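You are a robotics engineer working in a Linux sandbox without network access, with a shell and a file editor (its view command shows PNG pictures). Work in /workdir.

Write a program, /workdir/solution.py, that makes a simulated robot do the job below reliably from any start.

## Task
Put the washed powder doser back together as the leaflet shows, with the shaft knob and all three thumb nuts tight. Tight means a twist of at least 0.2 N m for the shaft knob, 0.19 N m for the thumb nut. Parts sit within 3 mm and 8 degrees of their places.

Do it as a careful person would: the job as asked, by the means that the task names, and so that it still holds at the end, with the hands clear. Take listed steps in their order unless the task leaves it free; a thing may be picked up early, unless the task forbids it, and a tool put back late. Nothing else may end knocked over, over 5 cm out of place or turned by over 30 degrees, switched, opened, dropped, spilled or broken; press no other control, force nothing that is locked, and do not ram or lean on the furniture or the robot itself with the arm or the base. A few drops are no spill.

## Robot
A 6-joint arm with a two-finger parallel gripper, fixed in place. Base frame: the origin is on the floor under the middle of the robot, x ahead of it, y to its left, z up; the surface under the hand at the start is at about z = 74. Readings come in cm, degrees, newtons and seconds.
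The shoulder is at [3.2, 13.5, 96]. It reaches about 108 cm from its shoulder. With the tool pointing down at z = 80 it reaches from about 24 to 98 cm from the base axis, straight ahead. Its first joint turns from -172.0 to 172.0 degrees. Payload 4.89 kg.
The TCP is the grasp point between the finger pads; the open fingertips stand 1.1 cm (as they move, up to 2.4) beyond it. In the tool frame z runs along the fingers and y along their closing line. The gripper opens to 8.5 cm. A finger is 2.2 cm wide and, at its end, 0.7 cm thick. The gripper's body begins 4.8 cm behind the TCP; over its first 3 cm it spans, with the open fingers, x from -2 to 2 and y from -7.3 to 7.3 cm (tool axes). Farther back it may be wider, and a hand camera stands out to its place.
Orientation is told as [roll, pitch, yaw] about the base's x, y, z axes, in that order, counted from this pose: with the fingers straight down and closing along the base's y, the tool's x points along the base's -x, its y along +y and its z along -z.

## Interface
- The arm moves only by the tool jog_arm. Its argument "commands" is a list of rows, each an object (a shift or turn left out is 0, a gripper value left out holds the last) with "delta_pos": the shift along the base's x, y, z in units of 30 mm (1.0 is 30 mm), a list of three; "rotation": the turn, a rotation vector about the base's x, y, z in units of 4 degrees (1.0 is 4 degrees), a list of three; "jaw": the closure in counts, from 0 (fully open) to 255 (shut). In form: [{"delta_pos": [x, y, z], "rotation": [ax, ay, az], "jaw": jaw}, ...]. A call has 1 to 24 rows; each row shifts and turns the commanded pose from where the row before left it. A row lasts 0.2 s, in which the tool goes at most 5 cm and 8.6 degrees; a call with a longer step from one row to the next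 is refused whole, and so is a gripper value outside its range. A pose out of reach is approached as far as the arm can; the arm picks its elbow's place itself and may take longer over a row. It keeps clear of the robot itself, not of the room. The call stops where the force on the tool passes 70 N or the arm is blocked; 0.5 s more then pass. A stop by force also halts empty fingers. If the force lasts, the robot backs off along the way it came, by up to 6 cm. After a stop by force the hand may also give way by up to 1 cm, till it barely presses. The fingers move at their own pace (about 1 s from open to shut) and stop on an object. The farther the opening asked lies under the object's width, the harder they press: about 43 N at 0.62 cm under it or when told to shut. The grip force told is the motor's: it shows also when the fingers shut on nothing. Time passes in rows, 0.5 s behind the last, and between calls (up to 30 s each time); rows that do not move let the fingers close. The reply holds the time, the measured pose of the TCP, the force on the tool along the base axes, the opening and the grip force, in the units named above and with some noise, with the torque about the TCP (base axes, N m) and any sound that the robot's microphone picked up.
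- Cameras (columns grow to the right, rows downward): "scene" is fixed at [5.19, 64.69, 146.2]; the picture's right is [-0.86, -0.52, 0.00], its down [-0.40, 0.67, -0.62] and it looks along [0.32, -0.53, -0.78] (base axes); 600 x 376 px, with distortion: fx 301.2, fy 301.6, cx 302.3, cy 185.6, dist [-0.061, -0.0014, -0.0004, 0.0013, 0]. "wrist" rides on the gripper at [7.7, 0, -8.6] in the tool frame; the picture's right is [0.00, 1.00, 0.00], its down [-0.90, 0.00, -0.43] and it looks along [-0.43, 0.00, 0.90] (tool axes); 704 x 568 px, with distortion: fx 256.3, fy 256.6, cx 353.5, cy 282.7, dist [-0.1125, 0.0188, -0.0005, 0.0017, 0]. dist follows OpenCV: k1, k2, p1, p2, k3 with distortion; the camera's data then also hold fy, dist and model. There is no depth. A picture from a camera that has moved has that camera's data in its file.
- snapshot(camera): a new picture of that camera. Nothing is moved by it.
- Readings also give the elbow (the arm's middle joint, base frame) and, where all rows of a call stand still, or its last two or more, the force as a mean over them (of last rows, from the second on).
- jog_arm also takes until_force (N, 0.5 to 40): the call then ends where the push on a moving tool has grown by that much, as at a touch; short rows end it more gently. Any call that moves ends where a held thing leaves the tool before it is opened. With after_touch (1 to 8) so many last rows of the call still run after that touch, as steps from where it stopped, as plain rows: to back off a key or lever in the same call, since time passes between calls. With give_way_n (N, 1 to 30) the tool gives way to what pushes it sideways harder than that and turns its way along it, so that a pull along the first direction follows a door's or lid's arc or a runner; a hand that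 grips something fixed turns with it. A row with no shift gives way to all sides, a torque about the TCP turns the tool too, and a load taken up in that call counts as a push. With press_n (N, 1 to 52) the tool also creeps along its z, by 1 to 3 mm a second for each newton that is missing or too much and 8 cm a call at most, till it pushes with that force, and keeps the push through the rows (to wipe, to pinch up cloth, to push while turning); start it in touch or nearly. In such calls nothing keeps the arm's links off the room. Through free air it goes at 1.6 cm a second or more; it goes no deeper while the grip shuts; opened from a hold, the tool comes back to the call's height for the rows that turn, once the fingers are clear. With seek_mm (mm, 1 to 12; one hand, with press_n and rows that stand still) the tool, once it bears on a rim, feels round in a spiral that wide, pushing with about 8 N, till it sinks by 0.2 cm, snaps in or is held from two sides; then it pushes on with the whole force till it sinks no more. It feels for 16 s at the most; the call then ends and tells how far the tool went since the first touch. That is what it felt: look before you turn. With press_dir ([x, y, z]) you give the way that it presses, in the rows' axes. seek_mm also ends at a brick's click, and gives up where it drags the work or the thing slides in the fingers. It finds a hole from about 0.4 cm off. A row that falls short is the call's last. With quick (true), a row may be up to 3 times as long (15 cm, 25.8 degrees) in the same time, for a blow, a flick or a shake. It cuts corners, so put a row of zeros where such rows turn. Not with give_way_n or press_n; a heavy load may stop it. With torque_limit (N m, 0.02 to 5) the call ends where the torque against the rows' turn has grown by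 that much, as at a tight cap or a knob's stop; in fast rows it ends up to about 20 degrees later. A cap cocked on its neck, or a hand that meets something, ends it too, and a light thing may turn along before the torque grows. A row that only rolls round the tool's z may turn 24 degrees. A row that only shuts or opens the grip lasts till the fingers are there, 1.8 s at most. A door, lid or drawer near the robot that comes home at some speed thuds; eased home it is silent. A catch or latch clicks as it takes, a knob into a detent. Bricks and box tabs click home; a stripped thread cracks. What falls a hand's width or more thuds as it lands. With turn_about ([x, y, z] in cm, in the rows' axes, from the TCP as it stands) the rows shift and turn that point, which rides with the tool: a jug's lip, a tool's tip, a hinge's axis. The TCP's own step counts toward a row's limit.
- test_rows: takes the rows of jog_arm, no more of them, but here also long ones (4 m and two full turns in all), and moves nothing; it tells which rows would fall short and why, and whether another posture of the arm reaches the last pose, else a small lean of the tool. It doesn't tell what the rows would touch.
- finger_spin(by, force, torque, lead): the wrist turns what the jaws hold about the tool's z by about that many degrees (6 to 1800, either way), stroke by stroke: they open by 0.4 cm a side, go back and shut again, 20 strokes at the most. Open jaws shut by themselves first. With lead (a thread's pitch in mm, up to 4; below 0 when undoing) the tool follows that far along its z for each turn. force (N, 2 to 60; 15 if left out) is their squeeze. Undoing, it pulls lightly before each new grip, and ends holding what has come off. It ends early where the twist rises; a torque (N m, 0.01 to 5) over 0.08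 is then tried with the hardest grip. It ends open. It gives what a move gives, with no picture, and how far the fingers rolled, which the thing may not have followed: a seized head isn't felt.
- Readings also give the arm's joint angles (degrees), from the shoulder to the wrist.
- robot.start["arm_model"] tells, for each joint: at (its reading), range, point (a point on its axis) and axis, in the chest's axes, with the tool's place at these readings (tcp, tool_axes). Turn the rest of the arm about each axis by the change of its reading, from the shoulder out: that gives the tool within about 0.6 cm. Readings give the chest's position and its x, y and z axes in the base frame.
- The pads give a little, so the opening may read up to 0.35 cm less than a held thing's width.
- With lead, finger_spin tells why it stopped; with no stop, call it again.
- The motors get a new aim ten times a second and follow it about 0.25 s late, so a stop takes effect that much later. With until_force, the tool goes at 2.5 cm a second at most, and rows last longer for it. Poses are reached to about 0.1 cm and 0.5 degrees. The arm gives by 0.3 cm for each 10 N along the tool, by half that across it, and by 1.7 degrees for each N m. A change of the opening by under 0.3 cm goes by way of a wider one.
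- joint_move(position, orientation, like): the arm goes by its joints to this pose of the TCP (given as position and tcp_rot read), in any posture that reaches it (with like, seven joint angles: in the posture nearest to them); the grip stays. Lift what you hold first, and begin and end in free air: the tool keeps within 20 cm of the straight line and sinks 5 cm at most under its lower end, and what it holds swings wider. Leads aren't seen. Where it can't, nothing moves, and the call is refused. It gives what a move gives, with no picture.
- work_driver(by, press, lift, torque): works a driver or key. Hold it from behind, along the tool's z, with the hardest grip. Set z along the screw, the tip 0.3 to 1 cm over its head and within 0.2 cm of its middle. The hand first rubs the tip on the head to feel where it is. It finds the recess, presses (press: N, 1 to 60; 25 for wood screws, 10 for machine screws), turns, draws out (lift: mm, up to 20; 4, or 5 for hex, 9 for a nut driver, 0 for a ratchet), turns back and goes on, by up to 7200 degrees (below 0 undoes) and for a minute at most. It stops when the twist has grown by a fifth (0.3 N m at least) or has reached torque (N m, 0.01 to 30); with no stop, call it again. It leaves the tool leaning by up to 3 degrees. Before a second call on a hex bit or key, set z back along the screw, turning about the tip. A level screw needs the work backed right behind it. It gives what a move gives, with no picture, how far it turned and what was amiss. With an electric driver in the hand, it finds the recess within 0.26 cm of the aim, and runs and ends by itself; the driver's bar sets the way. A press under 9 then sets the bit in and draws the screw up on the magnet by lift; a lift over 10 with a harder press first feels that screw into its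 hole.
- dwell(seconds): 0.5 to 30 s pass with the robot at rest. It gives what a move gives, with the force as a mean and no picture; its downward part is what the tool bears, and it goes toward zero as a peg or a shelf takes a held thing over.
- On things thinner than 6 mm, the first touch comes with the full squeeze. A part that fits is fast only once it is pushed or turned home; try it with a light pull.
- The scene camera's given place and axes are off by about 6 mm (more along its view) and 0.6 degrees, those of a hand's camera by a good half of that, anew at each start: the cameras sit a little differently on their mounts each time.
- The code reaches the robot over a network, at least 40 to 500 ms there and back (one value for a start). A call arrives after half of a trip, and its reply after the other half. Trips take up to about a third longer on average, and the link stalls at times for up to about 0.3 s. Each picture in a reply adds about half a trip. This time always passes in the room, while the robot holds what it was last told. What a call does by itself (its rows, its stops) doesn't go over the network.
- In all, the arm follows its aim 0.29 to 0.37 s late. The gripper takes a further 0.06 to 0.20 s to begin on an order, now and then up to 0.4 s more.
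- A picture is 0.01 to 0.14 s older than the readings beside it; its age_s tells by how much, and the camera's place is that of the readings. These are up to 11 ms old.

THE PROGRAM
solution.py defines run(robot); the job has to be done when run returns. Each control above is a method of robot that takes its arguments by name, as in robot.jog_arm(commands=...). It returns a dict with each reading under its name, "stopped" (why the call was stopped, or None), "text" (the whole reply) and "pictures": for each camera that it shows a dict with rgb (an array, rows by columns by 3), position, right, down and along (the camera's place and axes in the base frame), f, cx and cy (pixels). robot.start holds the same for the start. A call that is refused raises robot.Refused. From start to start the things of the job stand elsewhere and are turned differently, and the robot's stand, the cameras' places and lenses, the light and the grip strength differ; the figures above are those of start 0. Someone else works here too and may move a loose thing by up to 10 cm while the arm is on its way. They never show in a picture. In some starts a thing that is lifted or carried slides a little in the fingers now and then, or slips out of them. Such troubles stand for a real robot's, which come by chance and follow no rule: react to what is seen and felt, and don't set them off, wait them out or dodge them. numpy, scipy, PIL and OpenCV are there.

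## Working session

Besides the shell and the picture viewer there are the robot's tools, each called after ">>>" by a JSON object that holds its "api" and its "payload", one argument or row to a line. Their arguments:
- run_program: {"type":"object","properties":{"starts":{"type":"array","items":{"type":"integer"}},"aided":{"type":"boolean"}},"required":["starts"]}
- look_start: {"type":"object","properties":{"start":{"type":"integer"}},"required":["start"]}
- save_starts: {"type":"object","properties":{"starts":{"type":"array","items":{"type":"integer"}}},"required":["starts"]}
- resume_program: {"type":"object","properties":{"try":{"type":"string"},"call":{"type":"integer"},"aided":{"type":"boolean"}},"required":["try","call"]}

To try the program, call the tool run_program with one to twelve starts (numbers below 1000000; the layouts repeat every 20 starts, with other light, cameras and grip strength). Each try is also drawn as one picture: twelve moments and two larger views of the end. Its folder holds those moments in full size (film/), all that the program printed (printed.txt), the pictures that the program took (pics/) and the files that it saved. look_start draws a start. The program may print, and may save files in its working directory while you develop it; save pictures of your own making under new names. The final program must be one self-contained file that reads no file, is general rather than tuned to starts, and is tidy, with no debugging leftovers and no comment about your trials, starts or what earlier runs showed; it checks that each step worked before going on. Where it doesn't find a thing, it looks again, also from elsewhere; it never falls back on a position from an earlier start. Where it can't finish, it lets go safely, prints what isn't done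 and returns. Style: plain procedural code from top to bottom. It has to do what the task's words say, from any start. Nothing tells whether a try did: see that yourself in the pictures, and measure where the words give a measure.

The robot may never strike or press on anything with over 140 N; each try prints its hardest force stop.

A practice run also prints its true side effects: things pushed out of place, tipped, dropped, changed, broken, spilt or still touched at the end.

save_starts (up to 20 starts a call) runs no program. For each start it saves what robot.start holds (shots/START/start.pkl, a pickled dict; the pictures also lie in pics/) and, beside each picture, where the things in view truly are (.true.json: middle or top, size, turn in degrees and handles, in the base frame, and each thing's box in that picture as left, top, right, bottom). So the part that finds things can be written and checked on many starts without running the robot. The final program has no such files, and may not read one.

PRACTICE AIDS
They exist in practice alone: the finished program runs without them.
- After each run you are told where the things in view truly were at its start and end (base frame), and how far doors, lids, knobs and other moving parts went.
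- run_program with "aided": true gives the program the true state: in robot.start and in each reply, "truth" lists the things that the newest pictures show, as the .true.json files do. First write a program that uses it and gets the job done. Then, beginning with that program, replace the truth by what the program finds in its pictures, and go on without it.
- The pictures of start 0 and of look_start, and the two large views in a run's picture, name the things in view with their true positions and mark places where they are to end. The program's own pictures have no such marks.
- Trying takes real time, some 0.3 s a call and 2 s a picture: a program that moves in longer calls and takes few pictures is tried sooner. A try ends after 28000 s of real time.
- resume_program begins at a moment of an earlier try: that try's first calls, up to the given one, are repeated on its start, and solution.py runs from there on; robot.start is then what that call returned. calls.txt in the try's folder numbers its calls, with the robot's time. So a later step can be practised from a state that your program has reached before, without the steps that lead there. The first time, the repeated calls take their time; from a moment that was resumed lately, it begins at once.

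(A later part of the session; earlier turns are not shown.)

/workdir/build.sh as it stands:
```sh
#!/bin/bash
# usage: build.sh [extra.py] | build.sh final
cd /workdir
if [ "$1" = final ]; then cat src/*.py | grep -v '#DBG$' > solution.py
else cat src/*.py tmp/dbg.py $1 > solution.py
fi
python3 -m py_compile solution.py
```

```bash
cd /workdir && cat src/g_seat.py src/g_turn.py src/h_hand.py
```

```text
# ---------------------------------------------------------------- where the parts belong

ORDER = (["white disc", "ring"] + ["sleeve"] * 6
         + ["blue disc", "knob", "wiper", "nut", "bridge", "nut", "nut", "hopper", "screen", "lid"])

# How far over its seat a part first meets the doser.
ENTRIES = {"white disc": 7.2, "ring": 4.6, "sleeve": 1.0, "blue disc": 3.4, "knob": 1.2, "wiper": 2.4,
           "nut": 1.2, "bridge": 2.0, "hopper": 2.9, "screen": 4.0, "lid": 0.7}


def fitted(kind):
    return [part for part in S.fitted if part.kind == kind]


def within_reach(seat):
    """The seat of a knob or nut, leaned toward the robot as far as the arm needs to work along its axis."""
    axis = unit(np.cross(seat[0] - S.pivot, UP))
    for lean in np.arange(0, 12, 0.5):
        pose = seat[0] + 0.8 * (UP - turn(lean * axis) @ UP), turn(lean * axis) @ seat[1]
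        if stretch(*above(compose(pose, (3 * UP, FINGERS_DOWN)), 2.3)) < 80.9:
            break
    return pose


def seat_of(kind):
    """The pose in which the next part of this kind belongs."""
    done = len(fitted(kind))
    if kind == "sleeve":
        return compose(fitted("white disc")[0].pose, level_pose(*POCKETS[done], 0))
    if kind == "blue disc":
        return above(fitted("white disc")[0].pose, 3.8)
    if kind in ("screen", "lid"):
        return above(fitted("hopper")[0].pose, 7.3 if kind == "screen" else 10.6)
    if kind == "nut":
        return within_reach(compose(S.base, level_pose(*(WIPER_POST, *BRIDGE_POSTS)[done], 12.2 if done else 11.7)))
    if kind == "knob":
        return within_reach(compose(S.base, level_pose(0, 0, 10.6)))
    return compose(S.base, {
        "white disc": level_pose(0, 0, 4.6), "ring": level_pose(0, 0, 7.2),
        "wiper": level_pose(WIPER_POST[0], WIPER_POST[1] + WIPER_HOLE, 10.5, -90),
        "bridge": level_pose(*HOPPER_SEAT, 11.2, 90), "hopper": level_pose(*HOPPER_SEAT, 9.4)}[kind])


# ---------------------------------------------------------------- righting a part, or bringing it within reach

# The heights on a round part's axis at which it can be gripped when it lies.
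WAISTS = {"sleeve": (3.5, 2.3), "ring": (0.6,), "nut": (1.0,), "knob": (1.5,)}


def laying_pose(pose, grip):
    """The tool's pose for setting a part down in this pose, with the fingertips just off the table."""
    tool = compose(pose, grip.pose)
    return above(tool, max(0, TABLE + 0.2 - box_feet(tool, gripper_boxes(grip.width, grip.width))[0]))


def rising_axes(kind, R):
    """The axes of a lying part of which one should be turned upward next."""
    if kind == "wiper":
        return [R[:, 2] if abs(R[2, 0]) > 0.7 else -R[:, 0]]
    if kind not in (*WAISTS, "hopper"):
        return []
    if R[2, 2] < -0.7:
        return [R @ about_z(yaw)[:, 0] for yaw in range(0, 360, 30)]
    return [R[:, 2], -R[:, 2]] if kind in EITHER_WAY_UP else [R[:, 2]]


def tipping_holds(kind, R, axis, across):
    """Where a lying part may be held while this axis is turned up: the width and the points."""
    if kind == "wiper":
        spots, raised = ((-1, 1), 0) if abs(R[2, 0]) > 0.7 else ((-2.2,), 0.4)
        return 2.2 * abs(across[1]) + 1.2 * abs(across[2]), [(x, 0, 0.6) + raised * R[2] for x in spots]
    if kind == "hopper" and R[2, 2] < -0.7:
        return 3.2, [1.4 * UP]
    if kind == "hopper":
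        return 1.1, [10.6 * UP + side * across for side in (-4.25, 4.25)]
    heights = [HEIGHTS[kind] - z if axis @ R[:, 2] < -0.5 else z for z in WAISTS[kind]]
    return GRIPS[kind][0], [z * UP for z in heights]


def tipping_grips(kind, pose):
    """The grips across a lying part with which it can be set down a quarter turn nearer to standing."""
    for axis in rising_axes(kind, pose[1]):
        closing = unit(np.cross(axis, UP))
        lie = turn(closing * np.degrees(np.arccos(axis[2]))) @ pose[1]
        if kind == "wiper" and lie[2, 2] > 0.9:
            lie = about_z(heading(lie[:, 0])) @ turn(LIES[kind][0])
        width, points = tipping_holds(kind, pose[1], axis, closing @ pose[1])
        leans = (63, 56, 49, 42, 35) if kind == "hopper" else (35, 42, 49, 56)
        for lean, side, point, edge, depth in product(leans, (1, -1), points, (0, -0.6, 0.6), (1.2, 0.7, 0.35)):
            fingers = turn(-lean * closing) @ np.cross(axis, closing)
            R = np.c_[np.cross(side * closing, fingers), side * closing, fingers]
            tool = place(pose, point) - R @ (edge, 0, tip_depth(width) - depth), R
            grip = SimpleNamespace(pose=compose(invert(pose), tool), width=width, lie=lie)
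            laid = resting(kind, lie, (0, 0))
            laying = laying_pose(laid, grip)
            fall = laying[0][2] - compose(laid, grip.pose)[0][2]
            grip.cost = 0.3 * abs(edge) + 0.4 * (1.2 - depth) + fall + 0.01 * (63 - lean) * (kind == "hopper")
            boxes = gripper_boxes(width, width + SPARE)
            if box_feet(laying, boxes)[1:].min() > TABLE + 0.6 and box_feet(tool, boxes).min() > TABLE + 0.1:
                yield grip


def rough_grips(kind, pose):
    """Grips across the whole of a part, good enough to bring it to a place with more room."""
    body, spots = place(pose, BODIES[kind]), place(pose, CORES[kind] + BODIES[kind].mean(0))
    edges = (0, -0.6, 0.6) if len(spots) == 1 else (0,)
    for spot, yaw, lean, edge in product(spots, range(0, 360, 12), (0, -18, 18, -36, 36, -54, 54), edges):
        R = tool_axes(yaw, lean)
        local = (body - spot) @ R
        across = local[np.abs(local[:, 0] + edge) < 1.1, 1]
        width = np.ptp(across) if len(across) else np.inf
        if width < (7 if len(spots) == 1 else 2 * FEET[kind] + 1.8):
            tool = spot + R @ (-edge, (across.min() + across.max()) / 2, 0.4 - tip_depth(width)), R
            rise = max(0, body[:, 2].min() + 0.25 - box_feet(tool, gripper_boxes(width, width))[0])
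            cost = 0.8 + 0.004 * abs(lean) + 0.3 * abs(edge) + rise + 0.1 * (width - 2 * FEET[kind])
            if rise < 0.7:
                yield SimpleNamespace(pose=compose(invert(pose), above(tool, rise)),
                                      width=width, lie=pose[1], cost=cost)


def free_spots(points, near):
    """Places on the table with room around them, well within reach."""
    grid = plan_grid(S.pivot, 78, 3)
    reach = np.linalg.norm(grid - S.pivot[:2], axis=-1)
    usable = (on_table(grid) > 12) & (reach > 40) & (reach < 76)
    room = cKDTree(points[:, :2]).query(grid)[0]
    score = usable * (10 + np.minimum(room, 14) - 0.05 * np.linalg.norm(grid - near[:2], axis=-1))
    return [np.r_[grid[cell], TABLE] for _, cell in peaks_of(score, grid, 0, 10, 4)]


def plan_laying(part, grip, lie):
    """Where to set a part down in this lie so that it is easy to take again: the rating and its pose."""
    points, options, best = obstacles(part), [], (-np.inf, None)
    beside = cKDTree(points[:, :2])
    for rank, spot in enumerate(free_spots(points, part.pose[0])):
        scene = surroundings(points, spot)
        for yaw in range(0, 360, 30):
            pose = resting(part.kind, about_z(yaw) @ lie, spot)
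            tool, room = laying_pose(pose, grip), beside.query(place(pose, BODIES[part.kind])[:, :2])[0].min()
            options.append((ease(tool, grip, SPARE, scene, 0.5, 4) + min(room - 2, 0)
                            - 0.02 * rank - 0.0005 * abs(twist(*tool)), pose))
    for rating, pose in sorted(options, key=lambda option: -option[0]):
        if rating < best[0] + 0.25:
            break
        if not standing(normalised(part.kind, pose)):
            laid = SimpleNamespace(kind=part.kind, pose=pose)
            grips = sorted(tipping_grips(part.kind, pose), key=lambda grip: grip.cost)
            rating += best_of(ranked(laid, grips, points))[0] - 0.75 + min([grip.cost for grip in grips] + [2])
        best = best_of([best, (rating, pose)])
    return best


def plan_detour(part, seat):
    """How to set a part down elsewhere, nearer to standing if it lies: the rating, the grip and the new pose."""
    fine = upright_grips(part.kind, range(-48, 49, 8)) if standing(part.pose) else tipping_grips(part.kind, part.pose)
    grips, best = [*fine, *rough_grips(part.kind, part.pose)], (-np.inf, None, None)
    for rating, grip in ranked(part, sorted(grips, key=lambda grip: grip.cost), obstacles(part))[:8]:
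        if rating + 0.2 < best[0]:
            break
        laying, pose = plan_laying(part, grip, grip.lie)
        best = best_of([best, (rating + laying, grip, pose)])
    rating, grip, pose = best
    if grip and standing(part.pose):
        rating = min(rating, plan_grip(SimpleNamespace(kind=part.kind, pose=pose), seat)[0])
    return rating, grip, pose


# ---------------------------------------------------------------- getting about

def hang(R):
    """How far the gripper or what it holds reaches under the TCP."""
    depth = -box_feet((0 * UP, R), gripper_boxes(0, S.width)).min()
    if S.held is None:
        return depth
    return max(depth, -(place(invert(S.grip.pose), BODIES[S.held.kind]) @ R[2]).min())


def go(*poses, step=4.0):
    """Goes through the poses and comes to rest in free air."""
    move(*poses, step=min(step, 2.5) if S.held else step, rest=2)
    steady()


def is_clear(way, points):
    """Whether the gripper and what it holds keep their distance from these points in all poses of the way."""
    boxes, beside = gripper_boxes(0, S.width), cKDTree(points)
    load = place(invert(S.grip.pose), BODIES[S.held.kind][::3]) if S.held else np.zeros((1, 3))
    return all(beside.query(place(pose, load), distance_upper_bound=2)[0].min() > 1.7
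               and clearance(pose, boxes, surroundings(points, pose[0])) > 1.2 for pose in way)


def travel(goal):
    """Goes to the goal: with empty hand over the top of everything, with a part no higher than need be."""
    start, corners = S.aim, []
    if apart(S.p, goal[0]) > 1.5 or np.linalg.norm(turn_vector(goal[1] @ S.R.T)) > 8:
        points, depth = obstacles(), max(hang(R) for _, R in poses_between(start, goal, 50))
        top = max([TABLE + 13.2] + [place(part.pose, BODIES[part.kind])[:, 2].max() for part in S.fitted + S.loose])
        least = (TABLE + 5 if S.held else top + 1.5) + depth
        for height in np.arange(least, max(top + 1.5 + depth, TABLE + 32) + 2.5, 2.5):
            ends = [pulled_in(above(pose, max(0, height - pose[0][2]))) for pose in (start, goal)]
            if is_clear(poses_between(*ends, 2)[-2:0:-1], points[points[:, 2] > TABLE + 2]):
                break
        corners = [pose for pose, end in zip(ends, (start, goal)) if pose[0][2] > end[0][2] + 0.3]
    go(*corners, goal)


def shoot(point, yaw, lean=0.0):
    """A picture with the camera at this point, or as near to it as reach and room allow."""
    p, R = camera_at(point, yaw, lean)
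    outward = unit((p - S.pivot) * [1, 1, 0])
    p = p + outward * max(0, 32 - apart(p - 24.2 * R[:, 2], S.pivot))
    pose, points = pulled_in((p, R)), obstacles()
    excess = twist(*pose) - np.clip(twist(*pose), -160, 160)
    pose = pose[0], pose[1] @ about_z(excess)
    while clearance(pose, gripper_boxes(0, S.width), surroundings(points, pose[0])) < 1.5:
        pose = pulled_in(above(pose, 2))
    travel(pose)
    return look()


def views_around(point, height, sides=(-110, 0, 110)):
    """Pictures of this point from several sides, counted from the robot's."""
    yaws = [heading(point - S.pivot) + side for side in sides]
    return [shoot(point + about_z(yaw) @ (-0.45 * height, 0, height), yaw) for yaw in yaws]


# ---------------------------------------------------------------- taking and leaving a part

def remeasure(part, views):
    """Measures a loose part anew; False if the last view doesn't show it where it was."""
    views, form = unhidden(views, place(part.pose, MIDDLES[part.kind] + HEIGHTS[part.kind] / 3 * UP), part), form_of(part)
    pose = fit(views, form, part.pose, part.slack, (7, 4, 2.5, 1.5))[0]
    support = fit(views[-1:], form, pose, np.divide(part.slack, 20), (1.5,))[2]
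    log("remeasure", part.kind, (pose[0] - part.pose[0]).round(2), turn_vector(pose[1] @ part.pose[1].T).round(1), round(support, 2))  #DBG
    if support > 0.35:
        part.pose = pose
    return support > 0.35


def depth_in(kind, grip):
    """How far the gripper has to draw back from this grip till the fingers are clear of the part."""
    local = place(invert(grip.pose), BODIES[kind])
    return tip_depth(grip.width) - local[np.abs(local[:, 0]) < 1.5, 2].min()


def holding():
    return S.held is not None and 0.45 * min(S.grip.width, GRIPS[S.held.kind][0]) < S.width < S.grip.width + 0.6


def let_go(spare):
    """Opens a little and draws the fingers back from the held part."""
    open_to(max(S.width, S.grip.width) + spare)
    distance = depth_in(S.held.kind, S.grip) + 1
    S.held = None
    clear = pulled_in(backed(S.aim, distance))
    go(clear, pulled_in(above(clear, max(1, 7 - distance))), step=1.5)


def take(part, grip):
    """Grips a loose part and lifts it clear."""
    kind, views, clear = part.kind, [], depth_in(part.kind, grip)
    log("take", kind, part.pose[0].round(1), "tilt", round(tilt_of(part.pose[1])), "grip", grip.pose[0].round(2), round(grip.width, 2), "lean", round(tilt_of(compose(part.pose, grip.pose)[1] @ FINGERS_DOWN)))  #DBG
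    S.focus = part.pose[0]
    if part.slack == FREE:
        views = views_around(middle_of(part), 16 + 0.7 * HEIGHTS[kind], (-70, 70))
    for way_there, distance in ((travel, clear + 10), (go, clear + 2.5)):
        way_there(pulled_in(backed(compose(part.pose, grip.pose), distance)))
        open_to(grip.width + SPARE)
        views.append(look())
        if not remeasure(part, views):
            S.loose = without(S.loose, part)
            raise Hitch("it isn't where it was")
    tool = compose(part.pose, grip.pose)
    go(backed(tool, clear + 0.6))
    way = tool[1][:, 2]
    advance(way, (tool[0] - S.aim[0]) @ way, 6)
    log("down", (S.p - tool[0]).round(2), S.force)  #DBG
    S.held, S.grip, S.loose = part, SimpleNamespace(**vars(grip)), without(S.loose, part)
    if (tool[0] - S.p) @ way > 0.4:
        let_go(SPARE)
        raise Hitch("the fingers met something on their way down")
    jog([jaw_row(0)])
    jog([row()] * 2)
    log("shut", S.width, S.reply["finger_force"], (S.p - tool[0]).round(2), S.force)  #DBG
    if not holding():
        let_go(SPARE)
        raise Hitch("the fingers didn't close on it")
    view = look()
    if part.slack != FREE and standing(part.pose):
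        remeasure(part, [view])
    S.grip.pose = compose(invert(part.pose), view.tool)
    log("grip", (S.grip.pose[0] - grip.pose[0]).round(2), turn_vector(S.grip.pose[1] @ grip.pose[1].T).round(1))  #DBG
    shift = way_out(part)
    if shift.any():
        log("way out", shift.round(1))  #DBG
        advance(UP, 0.3, 15)
        advance(unit(shift), np.linalg.norm(shift), 12)
    if advance(UP, 3.5, 15) and holding():
        let_go(SPARE)
        raise Hitch("it is caught under something")
    if not holding():
        raise Hitch("it slipped out of the fingers")


def lay_down(pose):
    """Sets the held part down on the table in this pose."""
    part, tool = S.held, laying_pose(pose, S.grip)
    S.focus = None
    travel(above(tool, 3))
    if not holding():
        raise Hitch("it slipped out of the fingers")
    advance(-UP, 3.1, 4, 0.3)
    log("laid", part.kind, pose[0].round(1), "tilt", round(tilt_of(pose[1])), (S.p - tool[0]).round(2), S.width)  #DBG
    S.focus = pose[0]
    let_go(SPARE)
    if not inspect(part.kind, pose):
        raise Hitch("it didn't stay where it was set down")
```

```bash
cd /workdir && cat src/j_search.py src/k_fit.py
```

```text
# ---------------------------------------------------------------- looking for what has moved or fallen

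# For each part: a colour that it has however it lies, and the radius of the patch that it makes.
PATCHES = {"white disc": ("plain", 6), "blue disc": ("blue", 6), "ring": ("red", 1), "sleeve": ("plain", 1.6),
           "knob": ("plain", 1.3), "wiper": ("green", 1), "nut": ("yellow", 1), "bridge": ("plain", 2),
           "hopper": ("plain", 4), "screen": ("plain", 3.6), "lid": ("yellow", 4)}


def tour():
    """Pictures of the whole table; every tour takes them from other places."""
    stations = [(-20, -45), (2, -45), (2, -15), (-20, -15), (-20, 15), (-20, 42), (0, 42), (0, 15)]
    if S.tours % 2:
        stations = [(-14, -56), (22, -45), (20, -15), (-10, -28), (-26, 0), (-10, 28), (20, 18), (22, 45), (-14, 54)]
    yaw = heading(S.base[1][:, 0]) + (0, 0, 70, -70)[S.tours % 4]
    S.tours += 1
    return [shoot(place(S.base, (u, v, 32 + 6 * (u > 10))), yaw) for u, v in stations]


def forget_moved(views):
    """Strikes the loose parts off that these views should show and don't."""
    for part in list(S.loose):
        near = [view for view in showing(views, middle_of(part), 4) if apart(view.origin, part.pose[0]) < 32]
        fits = [fit([view], form_of(part), part.pose, (0.1,) * 3 + (1,) * 3, (2, 1.5))
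                for view in showing(unhidden(near, middle_of(part), part), middle_of(part), 3)]
        if fits and max(support for _, _, support, _ in fits) < 0.3:
            log("gone", part.kind, part.pose[0].round(1))  #DBG
            S.loose = without(S.loose, part)


def blinded(views, kind):
    """The views without the known things that have this part's colour, and without the room around the table."""
    colour = PATCHES[kind][0]
    alike = [place(part.pose, BODIES[part.kind]) for part in S.loose + S.fitted if PATCHES[part.kind][0] == colour]
    if colour == "plain":
        alike += [place(S.base, BODIES["doser"]), S.holders]
        views = [restricted(view, TABLE, on_table) for view in views]
    return [masked(view, np.vstack([S.leaflet, *alike]), 0.6) for view in views]


def strange_patches(kind, views, middle, half):
    """Places where something has this part's colour and isn't one of the known things, the likeliest first."""
    (colour, radius), views, grid = PATCHES[kind], blinded(views, kind), plan_grid(middle, half, 0.4)
    far = np.linalg.norm(plan_grid((0, 0), 0.4 * round(radius * 3.5 + 7), 0.4), axis=-1)
    levels, scores = TABLE + min(radius, HEIGHTS[kind] / 2) + np.array([0, 1.5, 3, 4.5, 6.5]), []
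    for z in levels:
        values, seen = fused(views, grid, z, colour)
        inside, share = mean_under(values, seen, far < radius)
        around = spread(values, far > 1.4 * radius + 1) / (far > 1.4 * radius + 1).sum()
        scores.append((inside - around) * ramp(share, 0.2, 0.9) - 0.02 * (z - levels[0]))
    score = np.max(scores, 0) * (on_table(grid) > -1)
    return [np.r_[grid[cell], levels[np.argmax(scores, 0)[cell]]]
            for _, cell in peaks_of(score, grid, 0.3, max(3, 1.5 * radius), 6)]


def guessed_lies(kind, views, point):
    """Middles and turns to try: every lie at this point, and those near it that cover the part's colour best."""
    (colour, radius), body = PATCHES[kind], BODIES[kind][::len(BODIES[kind]) // 70] - MIDDLES[kind]
    maps = [np.where(view.free > 0, colour_map(view, colour), np.uint8(110)) for view in blinded(views, kind)]
    spots, guesses = plan_grid(point, 0.6 * radius + 0.6, 0.1 * radius + 0.1).reshape(-1, 2), []
    for lie in LIES[kind]:
        options = []
        for yaw in range(0, 360, 24) if lie[1] % 180 or kind in ("wiper", "bridge") else (0, 20, 40):
            R = about_z(yaw) @ turn(lie)
            lowest = place(resting(kind, R, point), MIDDLES[kind])[2]
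            middles = np.c_[spots, np.full(len(spots), lowest if point[2] < lowest + 1 else point[2])]
            cover = sum(sample(values, project(view, middles[:, None] + body @ R.T)).mean(1)
                        for view, values in zip(views, maps))
            options.append((cover.max(), (middles[cover.argmax()], R)))
            guesses.append((middles.mean(0), R))
        guesses += [guess for _, guess in sorted(options, key=lambda option: -option[0])[:4]]
    return guesses


def rate_lie(kind, views, known, middle, R):
    """Fits a part that has its middle here and is turned like this: how likely it is there, and its pose.

    A part rests on something, and it isn't inside the table or inside one of the known things.
    """
    pose, _, support, count = fit(views, WHOLES[kind], (middle - R @ MIDDLES[kind], R), (1, 1, 1, 20, 20, 20),
                                  (9, 6, 3.5, 2, 1.5))
    body = place(pose, BODIES[kind])
    gap, beside = body[:, 2].min() - TABLE, known.query(body, distance_upper_bound=2)[0]
    crowded = min(FEET[kind], HEIGHTS[kind] / 2) - known.query(place(pose, MIDDLES[kind]))[0]
    afloat = 0.3 * np.clip(gap - 0.15, 0, 0.3) + 0.2 * (min(gap, beside.min()) > 1)
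    sunk = 0.5 * max(0, -gap - 0.15) + max(0, np.mean(beside < 0.3) - 0.15) + 0.3 * ramp(crowded, 0.4, 0.9)
    return support * min(1, count / 50) - afloat - sunk, pose


def recognise(kind, views, middle, R):
    """How a part lies that is seen about here: the support that the pictures give it, and its pose."""
    guesses, views = [(middle, R)] + guessed_lies(kind, views, middle), unhidden(views, middle)
    known = cKDTree(obstacles())
    options = [rate_lie(kind, views, known, *guess) for guess in guesses]
    rolls = [(0, 0, 0), (180, 0, 0)] + [(0, 0, 20), (0, 0, 40)] * (SIDES.get(kind) == 6)
    rolls += [(90, 0, 0), (-90, 0, 0), (0, 0, 180), (0, 180, 0)] * (kind == "wiper")
    for (_, pose), roll in product(sorted(options, key=lambda option: -option[0])[:3], rolls):
        options.append(rate_lie(kind, views, known, place(pose, MIDDLES[kind]), pose[1] @ turn(roll)))
    support, pose = best_of(options)
    log("recognise", kind, middle.round(1), "->", place(pose, MIDDLES[kind]).round(1), "tilt", round(tilt_of(pose[1])), round(support, 2))  #DBG
    return support, normalised(kind, pose)


def inspect(kind, pose):
    """Looks closely at what seems to be a part of this kind, and notes it as loose if it is one."""
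    middle = place(pose, MIDDLES[kind])
    views = views_around(middle, 16 + 2 * PATCHES[kind][1])
    support, pose = recognise(kind, views, middle, pose[1])
    if support < 0.7 and apart(place(pose, MIDDLES[kind]), middle) > 1:
        support, pose = recognise(kind, views, place(pose, MIDDLES[kind]), pose[1])
    part = SimpleNamespace(kind=kind, pose=pose, slack=FREE)
    if tilt_of(pose[1]) < 8 and abs(pose[0][2] - TABLE) < 0.3 and kind != "wiper":
        part.pose, part.slack = level_pose(*pose[0][:2], TABLE, heading(pose[1][:, 0])), table_slack(kind)
    if support > 0.55:
        S.loose.append(part)
    return support > 0.55


def hunt(kind, views, middle, half):
    """Follows up all that these views show of a part that is missed, the surest signs first."""
    upright = [(place(pose, MIDDLES[kind]), pose[1]) for _, pose in spot(kind, views, middle, half)
               if not any(overlap(kind, pose, part) for part in S.loose + S.fitted)]
    doubts = []
    for point, R in upright[:4] + [(point, np.eye(3)) for point in strange_patches(kind, views, middle, half)]:
        if missed(kind):
            support, pose = recognise(kind, showing(views, point, 3), point, R)
            if support > 0.7:
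                inspect(kind, pose)
            elif support > 0.25:
                doubts.append((support, pose))
    for _, pose in sorted(doubts, key=lambda doubt: -doubt[0])[:3]:
        if missed(kind):
            inspect(kind, pose)


def lies_on_things(kind, middle):
    """Middles and turns with which a part may have come to rest on the known things around this point."""
    def cells(points):
        return tuple(np.clip(np.rint(2 * (points[:, :2] - middle[:2])).astype(int) + 60, 0, 120).T)

    points, levels = obstacles(), np.full((121, 121), TABLE)
    np.maximum.at(levels, cells(points), points[:, 2])
    spots = plan_grid(middle, 13.5, max(1.5, 0.5 * PATCHES[kind][1])).reshape(-1, 2)
    covered = cKDTree(points[points[:, 2] < TABLE + 6, :2]).query(spots)[0] < 0.6
    for lie in LIES[kind] + [(0, 45, 0)] * (kind == "sleeve"):
        for yaw in range(0, 360, 36) if lie[1] % 180 or kind in ("wiper", "bridge") else (0,):
            R = about_z(yaw) @ turn(lie)
            body = (BODIES[kind] - MIDDLES[kind]) @ R.T
            for spot in spots[covered]:
                yield np.r_[spot, np.percentile(levels[cells(spot + body[:, :2])] - body[:, 2], 90)], R


def comb(kind, middle):
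    """Looks for a part by its outline alone, on the things around this point where its colour doesn't stand out."""
    guesses, known = list(lies_on_things(kind, middle)), cKDTree(obstacles())
    views = views_around(middle + 4 * UP, 24) if guesses else []
    rough = [fit(views, WHOLES[kind], (at - R @ MIDDLES[kind], R), (1, 1, 1, 20, 20, 20), (9, 4)) for at, R in guesses]
    options = [rate_lie(kind, views, known, place(pose, MIDDLES[kind]), pose[1])
               for pose, _, _, _ in sorted(rough, key=lambda result: -result[2] * min(result[3], 100))[:300]]
    for _ in range(3):
        support, pose = best_of(options)
        log("comb", kind, round(support, 2), pose and place(pose, MIDDLES[kind]).round(1), pose and round(tilt_of(pose[1])))  #DBG
        if support < 0.4 or inspect(kind, pose):
            break
        options = [option for option in options if apart(*(place(p, MIDDLES[kind]) for p in (option[1], pose))) > 2]


def look_again(views, middle, half):
    """Brings the list of loose parts up to date by these views."""
    forget_moved(views)
    for kind in COUNTS:
        if missed(kind):
            hunt(kind, views, middle, half)
    if not any(missed(kind) for kind in ("knob", "wiper")):
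        map_holders(views)
    log("missed", {kind: missed(kind) for kind in COUNTS if missed(kind)})  #DBG
# ---------------------------------------------------------------- screwing

TIGHT = {"knob": 0.2, "nut": 0.19}
PITCH = 0.125


def roll_rows(angle, pace):
    """Rows that turn the tool about its own axis, clockwise from above."""
    count = max(1, int(np.ceil(abs(angle) / pace)))
    return [row(rotation=S.aim[1][:, 2] * angle / count)] * count


def start_thread(seat):
    """Turns the held knob or nut onto its stud; a light pull tells whether the thread has taken it."""
    move(above(S.aim, -0.15))
    grip, angle = compose(invert(seat), S.aim), min(300, twist(*S.aim) + 155)
    poses = [compose(compose(seat, level_pose(0, 0, 0, -a)), grip) for a in np.linspace(0, angle, int(angle / 8) + 2)]
    stopped = jog([row(b[0] - a[0], turn_vector(b[1] @ a[1].T)) for a, b in zip(poses, poses[1:])] + [row()] * 2)
    log("first turn", stopped, round(angle), S.force, S.reply["wrist_torque"], S.width)  #DBG
    return not stopped and advance(UP, 0.7, 5, 0.1) and holding()


def turning_pose(part):
    """The tool's pose at the start of a stroke on a knob or nut, which sinks as it is turned."""
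    width, height = GRIPS[part.kind]
    level = max(0, 0.75 - PITCH * part.turned / 360)
    p, R = compose(part.pose, ((level + height + tip_depth(width)) * UP, FINGERS_DOWN))
    return p, R @ about_z(twist(p, R) - 160)


def regrip(part):
    """Opens, turns back and takes a new hold of a knob or nut."""
    width = GRIPS[part.kind][0]
    jog([jaw_row(width + 1.1)] + roll_rows(twist(*S.aim) - 160, 23) + [row()])
    steady()
    jog(rows_between(S.aim, turning_pose(part), 0.5) + [row(), jaw_row(0)])
    if abs(S.width - width) > 0.5:
        open_to(width + 1.1)
        move(above(S.aim, 5), step=1.5)
        S.fitted = without(S.fitted, part)
        raise Hitch("it came off its stud")


def torque_in(reply):
    """The twist with which the held thing resists the tool's turn."""
    return -np.dot(reply["wrist_torque"], S.R[:, 2])


def tighten(part):
    """Turns on in small steps till the part is well over tight or the fingers keep slipping."""
    slipped = 0
    for count in range(60):
        if twist(*S.aim) < -155:
            regrip(part)
        jog(roll_rows(3, 3))
        torque = torque_in(S.reply)
        if torque > max(part.torque, TIGHT[part.kind]):
            part.torque = max(part.torque, (torque + torque_in(S.robot.dwell(seconds=0.5))) / 2)
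        log("step", round(torque, 2), round(part.torque, 3), S.width, round(twist(*S.aim)), S.reply.get("heard", ""))  #DBG
        slipped += 3 * (slipped > 0 or torque > 0.14)
        if part.torque > TIGHT[part.kind] + 0.1 or slipped > 130 or count > 15 and not slipped:
            break
    return slipped > 0


def is_tight(part):
    return part.kind not in SCREWED or part.torque > TIGHT[part.kind] + 0.03


def screw_down(part):
    """Runs a started knob or nut down its thread, stroke by stroke, and tightens it."""
    tries = 0
    for _ in range(14):
        regrip(part)
        start = twist(*S.aim)
        stopped = jog(roll_rows(315, 15 if part.turned > 1700 else 23) + [row()], torque_limit=0.12)
        part.turned += start - twist(*S.aim)
        log("stroke", bool(stopped), round(part.turned), S.force, S.reply["wrist_torque"], S.width, S.reply["finger_force"])  #DBG
        if stopped or part.turned > 2800:
            tries += tighten(part)
        if is_tight(part) or tries > 2:
            break
    open_to(GRIPS[part.kind][0] + 1.1)
    go(pulled_in(above(S.aim, 7)), step=1.5)
    log("screwed", part.kind, round(part.torque, 3), round(part.turned))  #DBG


def screw_again(part):
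    """Comes back to a knob or nut that is on its stud and not tight yet."""
    open_to(GRIPS[part.kind][0] + 1.1)
    travel(pulled_in(above(turning_pose(part), 5)))
    go(above(turning_pose(part), 2.2))
    screw_down(part)
    if not is_tight(part):
        raise Hitch("it doesn't get tight")


# ---------------------------------------------------------------- fitting a part

SEATED = {**SHAPES, "screen": shape(circle(0.68, 3, 3, LIGHT))}
IN_HAND = {**SHAPES, **{kind: shape(SHAPES[kind].edges, pieces=WHOLES[kind].pieces) for kind in ("sleeve", "hopper")}}


def measure_in_hand(loosely):
    """Measures where the held part is in the fingers: slid down at most or, loosely, shifted and turned too."""
    view, form, held = look(), IN_HAND[S.held.kind], invert(S.grip.pose)
    origin, axes = compose(invert(view.tool), (view.origin, view.axes))
    views, pads = [SimpleNamespace(**{**vars(view), "origin": origin, "axes": axes})], (tip_depth(S.width) - 0.5) * UP
    slack, starts = (0.05, 0.05, 0.4, 0, 0.7, 3), [(0, 0.6, 0)]
    if loosely:
        slack, starts = (0.3, 0.3, 0.3, 0.7, 3, 3), product((-0.5, 0, 0.5), (-0.6, 0, 0.6), (-10, 0, 10))
    fits = [fit(views, form, held, slack, (7, 4, 2.5, 1.5))]
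    for x, z, pitch in starts if fits[0][2] < 0.55 else ():
        slid = compose((pads + (x, 0, z) - turn([0, pitch, 0]) @ pads, turn([0, pitch, 0])), held)
        fits.append(fit(views, form, slid, slack, (7, 4, 2.5, 1.5)))
    pose, _, support, _ = max(fits, key=lambda result: result[2] + 0.15 * (result is fits[0]))
    log("in hand", np.r_[pose[0] - held[0], turn_vector(pose[1] @ held[1].T)].round(2), round(support, 2), "w", S.width)  #DBG
    if support > 0.45:
        S.grip.pose = invert(pose)


def measure_stack(view):
    """Measures how the white disc is turned, by its empty pockets and the sleeves in the others."""
    disc, filled = fitted("white disc")[0], len(fitted("sleeve"))
    form = shape(*[circle(1.645, 0.1, 0.9, PALE, at, True) for at in POCKETS[filled:]],
                 *[circle(radius, 4.57, 4.57, LIGHT, at, radius < 1.5)
                   for at in POCKETS[:filled] for radius in (1.6, 1.37)])
    pose, _, support, _ = fit([view], form, disc.pose, (0.1, 0.1, 0, 0, 0, 3))
    log("stack", place(invert(S.base), pose[0]).round(2), round(heading(pose[1][:, 0]) - heading(S.base[1][:, 0]), 2), round(support, 2))  #DBG
    if support > 0.4:
        disc.pose = disc.pose[0], pose[1]


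def push_home(kind, seat):
    """Lowers the held part onto its seat, more firmly and feeling round where it snags; tells whether it got there."""
    def excess():
        return compose((S.p, S.R), invert(S.grip.pose))[0] - seat[0]

    gentle = kind == "wiper"
    met = advance(-UP, excess()[2] + 0.7, 6 if gentle else 8, 0.3)
    log("lowered", met, excess().round(2), S.force, S.reply["wrist_torque"])  #DBG
    if met and abs(excess()[2]) < 0.2:
        return holding()
    if excess()[2] > (0.4 if gentle else 0.2) and holding():
        met = advance(-UP, excess()[2] + 0.8, 9 if gentle else 16, 0.15)
        log("pushed", met, excess().round(2), S.force, S.reply["wrist_torque"])  #DBG
    if excess()[2] > 0.5 and holding():
        jog([row()] * 3, press_n=9 if gentle else 12, seek_mm=4, press_dir=[0, 0, -1])
        log("seek", excess().round(2), S.force)  #DBG
        met = advance(-UP, max(0, excess()[2]) + 0.8, 8, 0.15)
        log("pushed", met, excess().round(2), S.force, S.reply["wrist_torque"])  #DBG
    if not (holding() and (met or S.force[2] > 4)):
        return False
    measure_in_hand(True)
    log("home", excess().round(2))  #DBG
    return excess()[2] < 0.5 and np.hypot(*excess()[:2]) < 0.45


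def is_seated(part, doubt=0.0):
    """Looks whether a part sits where it belongs; a poor picture is followed by others from the side."""
    views, least = [look()], doubt + (0.28 if part.kind in ("ring", "knob") else 0.42)
    for _ in range(2):
        pose, _, support, _ = fit(views, SEATED[part.kind], part.pose, (0.3, 0.3, 0.3, 0, 0, 3), (7, 4, 2.5, 1.5))
        shift = pose[0] - part.pose[0]
        log("seated", shift.round(2), turn_vector(pose[1] @ part.pose[1].T).round(2), round(support, 2))  #DBG
        if support > least and np.hypot(*shift[:2]) < 0.3 and shift[2] < 0.5 + 0.5 * (not is_tight(part)):
            if part.kind in ("white disc", "ring", "sleeve"):
                measure_stack(views[0])
            return True
        views = views_around(part.pose[0] + UP, 18, (-70, 70)) if len(views) == 1 else views
    return False


def on_seat(kind, seat):
    return SimpleNamespace(kind=kind, pose=seat, turned=300, torque=0)


def put(seat):
    """Fits the held part on its seat."""
    kind, scene = S.held.kind, seat_scene(seat)
    _, pose = plan_setting(kind, S.grip, seat, scene)
    S.focus = None
    for attempt in range(3 if pose else 0):
        travel(above(compose(pose, S.grip.pose), ENTRIES[kind] + 1.6))
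        if not holding():
            raise Hitch("it slipped out of the fingers")
        measure_in_hand(kind in ("wiper", "bridge", "hopper") or attempt > 0)
        tool = compose(pose, S.grip.pose)
        log("put", kind, attempt, round(ease(tool, S.grip, 0.55, scene, 0.5, ENTRIES[kind]), 2), tool[0].round(2))  #DBG
        if ease(tool, S.grip, 0.55, scene, 0.5, ENTRIES[kind]) < -1.5:
            raise Hitch("it sits badly in the fingers")
        go(above(tool, ENTRIES[kind] + 0.7))
        if kind in SCREWED:
            met = advance(-UP, ENTRIES[kind] + 0.5, 4, 0.3)
            log("touch", met, (S.p - tool[0]).round(2))  #DBG
            if met and holding() and start_thread(pose):
                break
        elif push_home(kind, pose):
            break
        if advance(UP, tool[0][2] + ENTRIES[kind] + 1.6 - S.aim[0][2], 25) and holding():
            let_go(0.55)
            raise Hitch("it jammed on its way in")
    else:
        raise Hitch("it doesn't go onto its seat")
    part, S.focus = on_seat(kind, seat), seat[0]
    S.fitted.append(part)
    if kind in SCREWED:
        S.held = None
        screw_down(part)
    else:
        let_go(0.55)
    if not (part.turned > 1500 and is_tight(part) or is_seated(part)):
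        S.fitted = without(S.fitted, part)
        raise Hitch("it doesn't sit where it belongs")
```

```bash
cd /workdir && cat src/z_run.py; cat tmp/x_drop.py
```

```text
# ---------------------------------------------------------------- the job

def find_doser(start):
    """Finds the doser, first in the pictures at the start, else from other places."""
    views = [make_view(start["pictures"]["scene"]), make_view(start["pictures"]["wrist"], S.width)]
    _, base = best_of(spot_doser(view, (55, -10), 62) for view in views)
    move((np.r_[S.p[:2], max(S.p[2], TABLE + 39)], S.R))
    places = [S.pivot + 55 * about_z(bearing)[:, 0] for bearing in (0, -45, 45, -90, 90)]
    for middle in ([base[0]] if base else []) + places:
        bearing = heading(middle - S.pivot)
        go(pulled_in(camera_at(np.r_[middle[:2], TABLE] + about_z(bearing) @ (-12, 0, 47), bearing)))
        view = look()
        score, base = spot_doser(view, middle, 45)
        log("doser", round(score, 2))  #DBG
        if score > 0.4:
            S.base = base if base[1][:, 0] @ (base[0] - S.pivot) > 0 else (base[0], base[1] @ about_z(180))
            return view
    raise Hitch("the doser wasn't found")


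def survey(start):
    """Measures the doser, sets the hand camera right by it, and finds the parts and fixtures around it."""
    views = [find_doser(start)] + tour()
    for side, back, lean in ((-110, 4, 0), (-60, 13, 25), (0, 4, 0), (60, 13, 25), (110, 4, 0)):
        views.append(shoot(place(S.base, about_z(side) @ (-back, 0, 25)), heading(S.base[1][:, 0]) + side, lean))
    S.base, S.mount, support, _ = fit(views, SHAPES["doser"], S.base, (1, 1, 0, 0, 0, 3),
                                      (16, 12, 8, 5, 3, 2, 1.5), (0.5,) * 6)
    log("base", S.base[0].round(2), heading(S.base[1][:, 0]).round(2), S.mount.round(3), round(support, 2))  #DBG
    if support < 0.4:
        raise Hitch("the doser couldn't be measured")
    S.calibrated = True
    for view in views:
        view.free = free_of_gripper(view)
    find_parts(views, S.base[0], 66)
    log("missed", {kind: missed(kind) for kind in COUNTS if missed(kind)})  #DBG
    map_table(views)
    map_holders(views)


def free_hand():
    """Sets down on the table what the hand still holds."""
    jog([row()] * 4)
    if holding():
        _, pose = plan_laying(S.held, S.grip, S.grip.lie)
        if pose is None:
            raise Hitch("there is no place to set it down")
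        lay_down(pose)
    S.held = None


def regroup(kind, step):
    """After a hitch: frees the hand, and looks what has become of the things where it happened."""
    free_hand()
    S.focus = np.r_[(S.p if S.focus is None else S.focus)[:2], TABLE]
    if len(S.fitted) == step and missed(kind) and apart(S.focus, seat_of(kind)[0]) < 8:
        part = on_seat(kind, seat_of(kind))
        if is_seated(part, 0.05):
            S.fitted.append(part)
        else:
            inspect(kind, above(part.pose, 0.5))
    look_again(views_around(S.focus, 32), S.focus, 40)
    if missed(kind):
        look_again(tour(), S.base[0], 66)
    for middle in [S.base[0]] + [S.focus] * (apart(S.focus, S.base[0]) > 10):
        if missed(kind):
            comb(kind, middle)


def prospect(part):
    """How well a loose part will be gripped where it is once the parts before it are fitted: rating and seat."""
    loose, done, later = S.loose, S.fitted, ORDER[len(ORDER) - ORDER[::-1].index(part.kind):]
    S.loose, S.fitted = [other for other in loose if other.kind in later], list(done)
    for kind in ORDER[len(done):-len(later) - 1]:
        S.fitted.append(on_seat(kind, seat_of(kind)))
    seat = seat_of(part.kind)
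    rating = plan_grip(part, seat)[0]
    S.loose, S.fitted = loose, done
    return rating, seat


def make_room():
    """Sets a low part aside that the discs would hem in; tells whether there was one."""
    for part in S.loose:
        if part.kind in ("knob", "wiper", "nut", "bridge") and apart(part.pose[0], S.base[0]) < 19:
            rating, seat = prospect(part)
            detour, grip, pose = plan_detour(part, seat) if rating < 0.3 else (-np.inf, None, None)
            log("prospect", part.kind, round(rating, 2), round(detour, 2))  #DBG
            if detour > max(rating + 0.4, 0.2):
                take(part, grip)
                lay_down(pose)
                return True
    return False


def fit_next(kind):
    """Fits the part of this kind that is easiest to take, or first brings one upright and within reach."""
    parts = sorted([part for part in S.loose if part.kind == kind], key=lambda part: apart(part.pose[0], S.base[0]))
    if not parts:
        raise Hitch("it wasn't found")
    seat, best = seat_of(kind), (-np.inf, None, None)
    for part in parts:
        if standing(part.pose) and best[0] < 1:
            best = best_of([best, (*plan_grip(part, seat), part)])
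    rating, grip, part = best
    log("plan", kind, round(rating, 2))  #DBG
    if rating < 0.2 + 0.3 * min(S.hitches, 2):
        detour = best_of((*plan_detour(part, seat), part) for part in parts)
        log("detour", round(detour[0], 2))  #DBG
        if detour[0] > rating + 0.2:
            _, grip, pose, part = detour
            take(part, grip)
            lay_down(pose)
            return
    if grip is None:
        S.focus = parts[0].pose[0]
        raise Hitch("there is no way to grip it")
    take(part, grip)
    put(seat)


def install(kind):
    """Keeps at one step of the leaflet till it is done."""
    step, S.hitches, troubled = len(S.fitted), 0, False
    for _ in range(18):
        try:
            if troubled:
                regroup(kind, step)
            troubled = False
            if len(S.fitted) == step:
                if not (kind in ("white disc", "blue disc") and S.hitches < 2 and make_room()):
                    fit_next(kind)
            elif not is_tight(S.fitted[step]):
                screw_again(S.fitted[step])
        except (Hitch, S.robot.Refused) as hitch:
            print(f"{kind}: {hitch}")
            log("HITCH", kind, hitch, S.p.round(1), S.width)  #DBG
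            S.hitches, troubled = S.hitches + 1, True
        if len(S.fitted) > step and is_tight(S.fitted[step]) and not troubled or S.hitches > 6:
            break
    if len(S.fitted) == step:
        raise Hitch(f"the {kind} couldn't be fitted")


def stand_clear():
    """Leaves the hand empty and well clear of everything."""
    try:
        free_hand()
    except (Hitch, S.robot.Refused):
        if holding():
            advance(-UP, S.p[2] - TABLE - 3, 4)
            open_to(S.width + SPARE)
    jog(rows_between(S.aim, pulled_in(above(S.aim, max(0, TABLE + 38 - S.aim[0][2]))), 4))


def run(robot):
    S.robot, S.mount, S.calibrated, S.focus, S.tours = robot, np.zeros(6), False, None, 0
    S.loose, S.fitted, S.held, S.leaflet, S.holders = [], [], None, np.empty((0, 3)), np.empty((0, 3))
    S.hitches, S.dice = 0, np.random.default_rng(0)
    S.pivot = np.add(robot.start["arm_model"]["point"][0], robot.start["chest position"])
    note(robot.start)
    aim_anew()
    try:
        survey(robot.start)
        for kind in ORDER:
            checkpoint()  #DBG
            install(kind)
    except (Hitch, robot.Refused) as hitch:
        print(f"Stopped: {hitch}.")
    checkpoint()  #DBG
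    stand_clear()
    undone = [f"the {part.kind} may not be tight" for part in S.fitted if not is_tight(part)]
    undone += [f"the {kind} isn't fitted" for kind in ORDER[len(S.fitted):]]
    print("Not done: " + ", ".join(undone) + "." if undone else "The doser is assembled.")
NAMES={'white dosing disc':'white disc','blue dosing disc':'blue disc','dosing sleeve':'sleeve','spacer ring':'ring','powder wiper':'wiper','hopper bridge':'bridge','steel hopper':'hopper','lump screen':'screen','hopper lid':'lid','shaft knob':'knob','thumb nut':'nut'}
def begin(robot):
    S.robot, S.mount, S.calibrated, S.focus, S.tours = robot, np.zeros(6), False, None, 0
    S.loose, S.fitted, S.held, S.leaflet, S.holders = [], [], None, np.empty((0, 3)), np.empty((0, 3))
    S.hitches, S.dice = 0, np.random.default_rng(0)
    S.pivot = np.add(robot.start["arm_model"]["point"][0], robot.start["chest position"])
    note(robot.start); aim_anew(); survey(robot.start); checkpoint()
    return np.random.default_rng(int(abs(S.base[0][0] * 1000)))
def toss(kind, rng, near=22):
    parts = [p for p in S.loose if p.kind == kind and standing(p.pose) and not hasattr(p, "tossed")]
    if not parts: return None
    part = parts[rng.integers(len(parts))]
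    rating, grip = best_of(ranked(part, upright_grips(kind, LEANS), obstacles(part)))
    if rating < 0.2: return None
    take(part, grip)
    z = TABLE + 14.7 + hang(S.R) + (8 if kind in ("screen", "lid") else 0)
    move((np.r_[S.aim[0][:2], z], S.aim[1]), step=2.5)
    rows = rows_between(S.aim, (np.r_[S.base[0][:2], z], about_z(rng.uniform(-60, 60)) @ tool_axes(heading(S.base[0] - S.pivot))), 2.5)
    k = int(rng.integers(0, max(1, min(3, int((apart(S.p, S.base[0]) - near) / 2.5)))))
    rows = rows[:k + 3]
    rows[k] = {**rows[k], "jaw": jaw_row(S.width + 1.5)["jaw"]}
    jog(rows + [row()] * 5)
    S.held = None; S.focus = np.r_[S.p[:2], TABLE]
    log("TOSSED", kind, S.p.round(1))
    return part
def truth_near(kind, p):
    c = [t for t in TRUTH if NAMES.get(t["name"]) == kind]
    t = min(c, key=lambda t: apart(t["centre"], p)) if c else None
    return t and {k: t[k] for k in t if k in ("centre", "size", "tilt", "turn", "rpy", "turn_deg")}
def right(kind, before):
    """Stands the tossed part up again."""
    troubled, hitches = True, 0
    for _ in range(9):
        try:
            if troubled: regroup(kind, 99)
            troubled = False
            new = [p for p in S.loose if p.kind == kind and not any(p is q for q in before)]
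            if not new:
                look_again(tour(), S.base[0], 66)
                new = [p for p in S.loose if p.kind == kind and not any(p is q for q in before)]
            if not new: log("RESULT", kind, "lost"); return
            part = new[0]
            log("NOW", kind, middle_of(part).round(2), "tilt", round(tilt_of(part.pose[1])), truth_near(kind, middle_of(part)))
            if standing(part.pose):
                log("RESULT", kind, "standing", hitches); return
            checkpoint()
            rating, grip, pose = plan_detour(part, None)
            log("detour", round(rating, 2))
            if grip is None: log("RESULT", kind, "no grip"); return
            take(part, grip); lay_down(pose)
        except (Hitch, S.robot.Refused) as hitch:
            log("HITCH", kind, hitch, S.p.round(1), S.width); hitches += 1; troubled = True
    log("RESULT", kind, "gave up")
def main(robot):
    rng = begin(robot)
    for kind in KINDS:
        try:
            before = list(S.loose)
            if toss(kind, rng) is None: continue
        except (Hitch, S.robot.Refused) as hitch:
            log("HITCH in toss", kind, hitch)
        right(kind, before)
    stand_clear()
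MAIN[0] = main
```

```bash
cd /workdir && cp -r src old/src_5 && ./build.sh && wc -l solution.py && cat tmp/lg.sh tmp/tr.sh tmp/show.py && df -h /workdir | tail -1 && du -sh runs
```

```text
2032 solution.py
#!/bin/bash
# lg.sh run start from to : log lines ; tr for trace
awk -v a=$3 -v b=$4 '{n=substr($1,2)+0; if(n>=a&&n<=b)print}' /workdir/runs/$1_start$2/log.txt | grep -v -E "steady|CHECK| step | stroke " | cut -c1-${5:-150}
#!/bin/bash
awk -v a=$3 -v b=$4 '{if($1>=a&&$1<=b)print}' /workdir/runs/$1_start$2/trace.txt | sed -e 's/joint angles.*chest axes[^|]*//' -e 's/time_s/t/; s/position/p/; s/tcp_rot/r/; s/ft_force/f/; s/wrist_torque/tq/; s/finger_force/ff/; s/mean force[^|]*|//' | cut -c1-260
exec(open('/workdir/tmp/dev.py').read())
# show.py run k1 k2 ... : crops of shots with the gripper mask's outline
run=sys.argv[1]; ims=[]
for k in sys.argv[2:]:
    if '_' in k: run=k; continue
    v=shot(run,int(k)); im=np.ascontiguousarray(draw(v,[]))
    if v.on_wrist: cv2.drawContours(im,cv2.findContours(v.free.astype(np.uint8),cv2.RETR_LIST,cv2.CHAIN_APPROX_NONE)[0],-1,(255,120,0),1); im=im[:480,92:612].copy()
    cv2.putText(im,k,(5,20),0,.7,(255,0,255),2); ims.append(im)
sheet(ims,min(len(ims),4 if len(ims)>6 else 3))
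/dev/vda        252G  6.5G   75G   8% /
5.0G	runs
```

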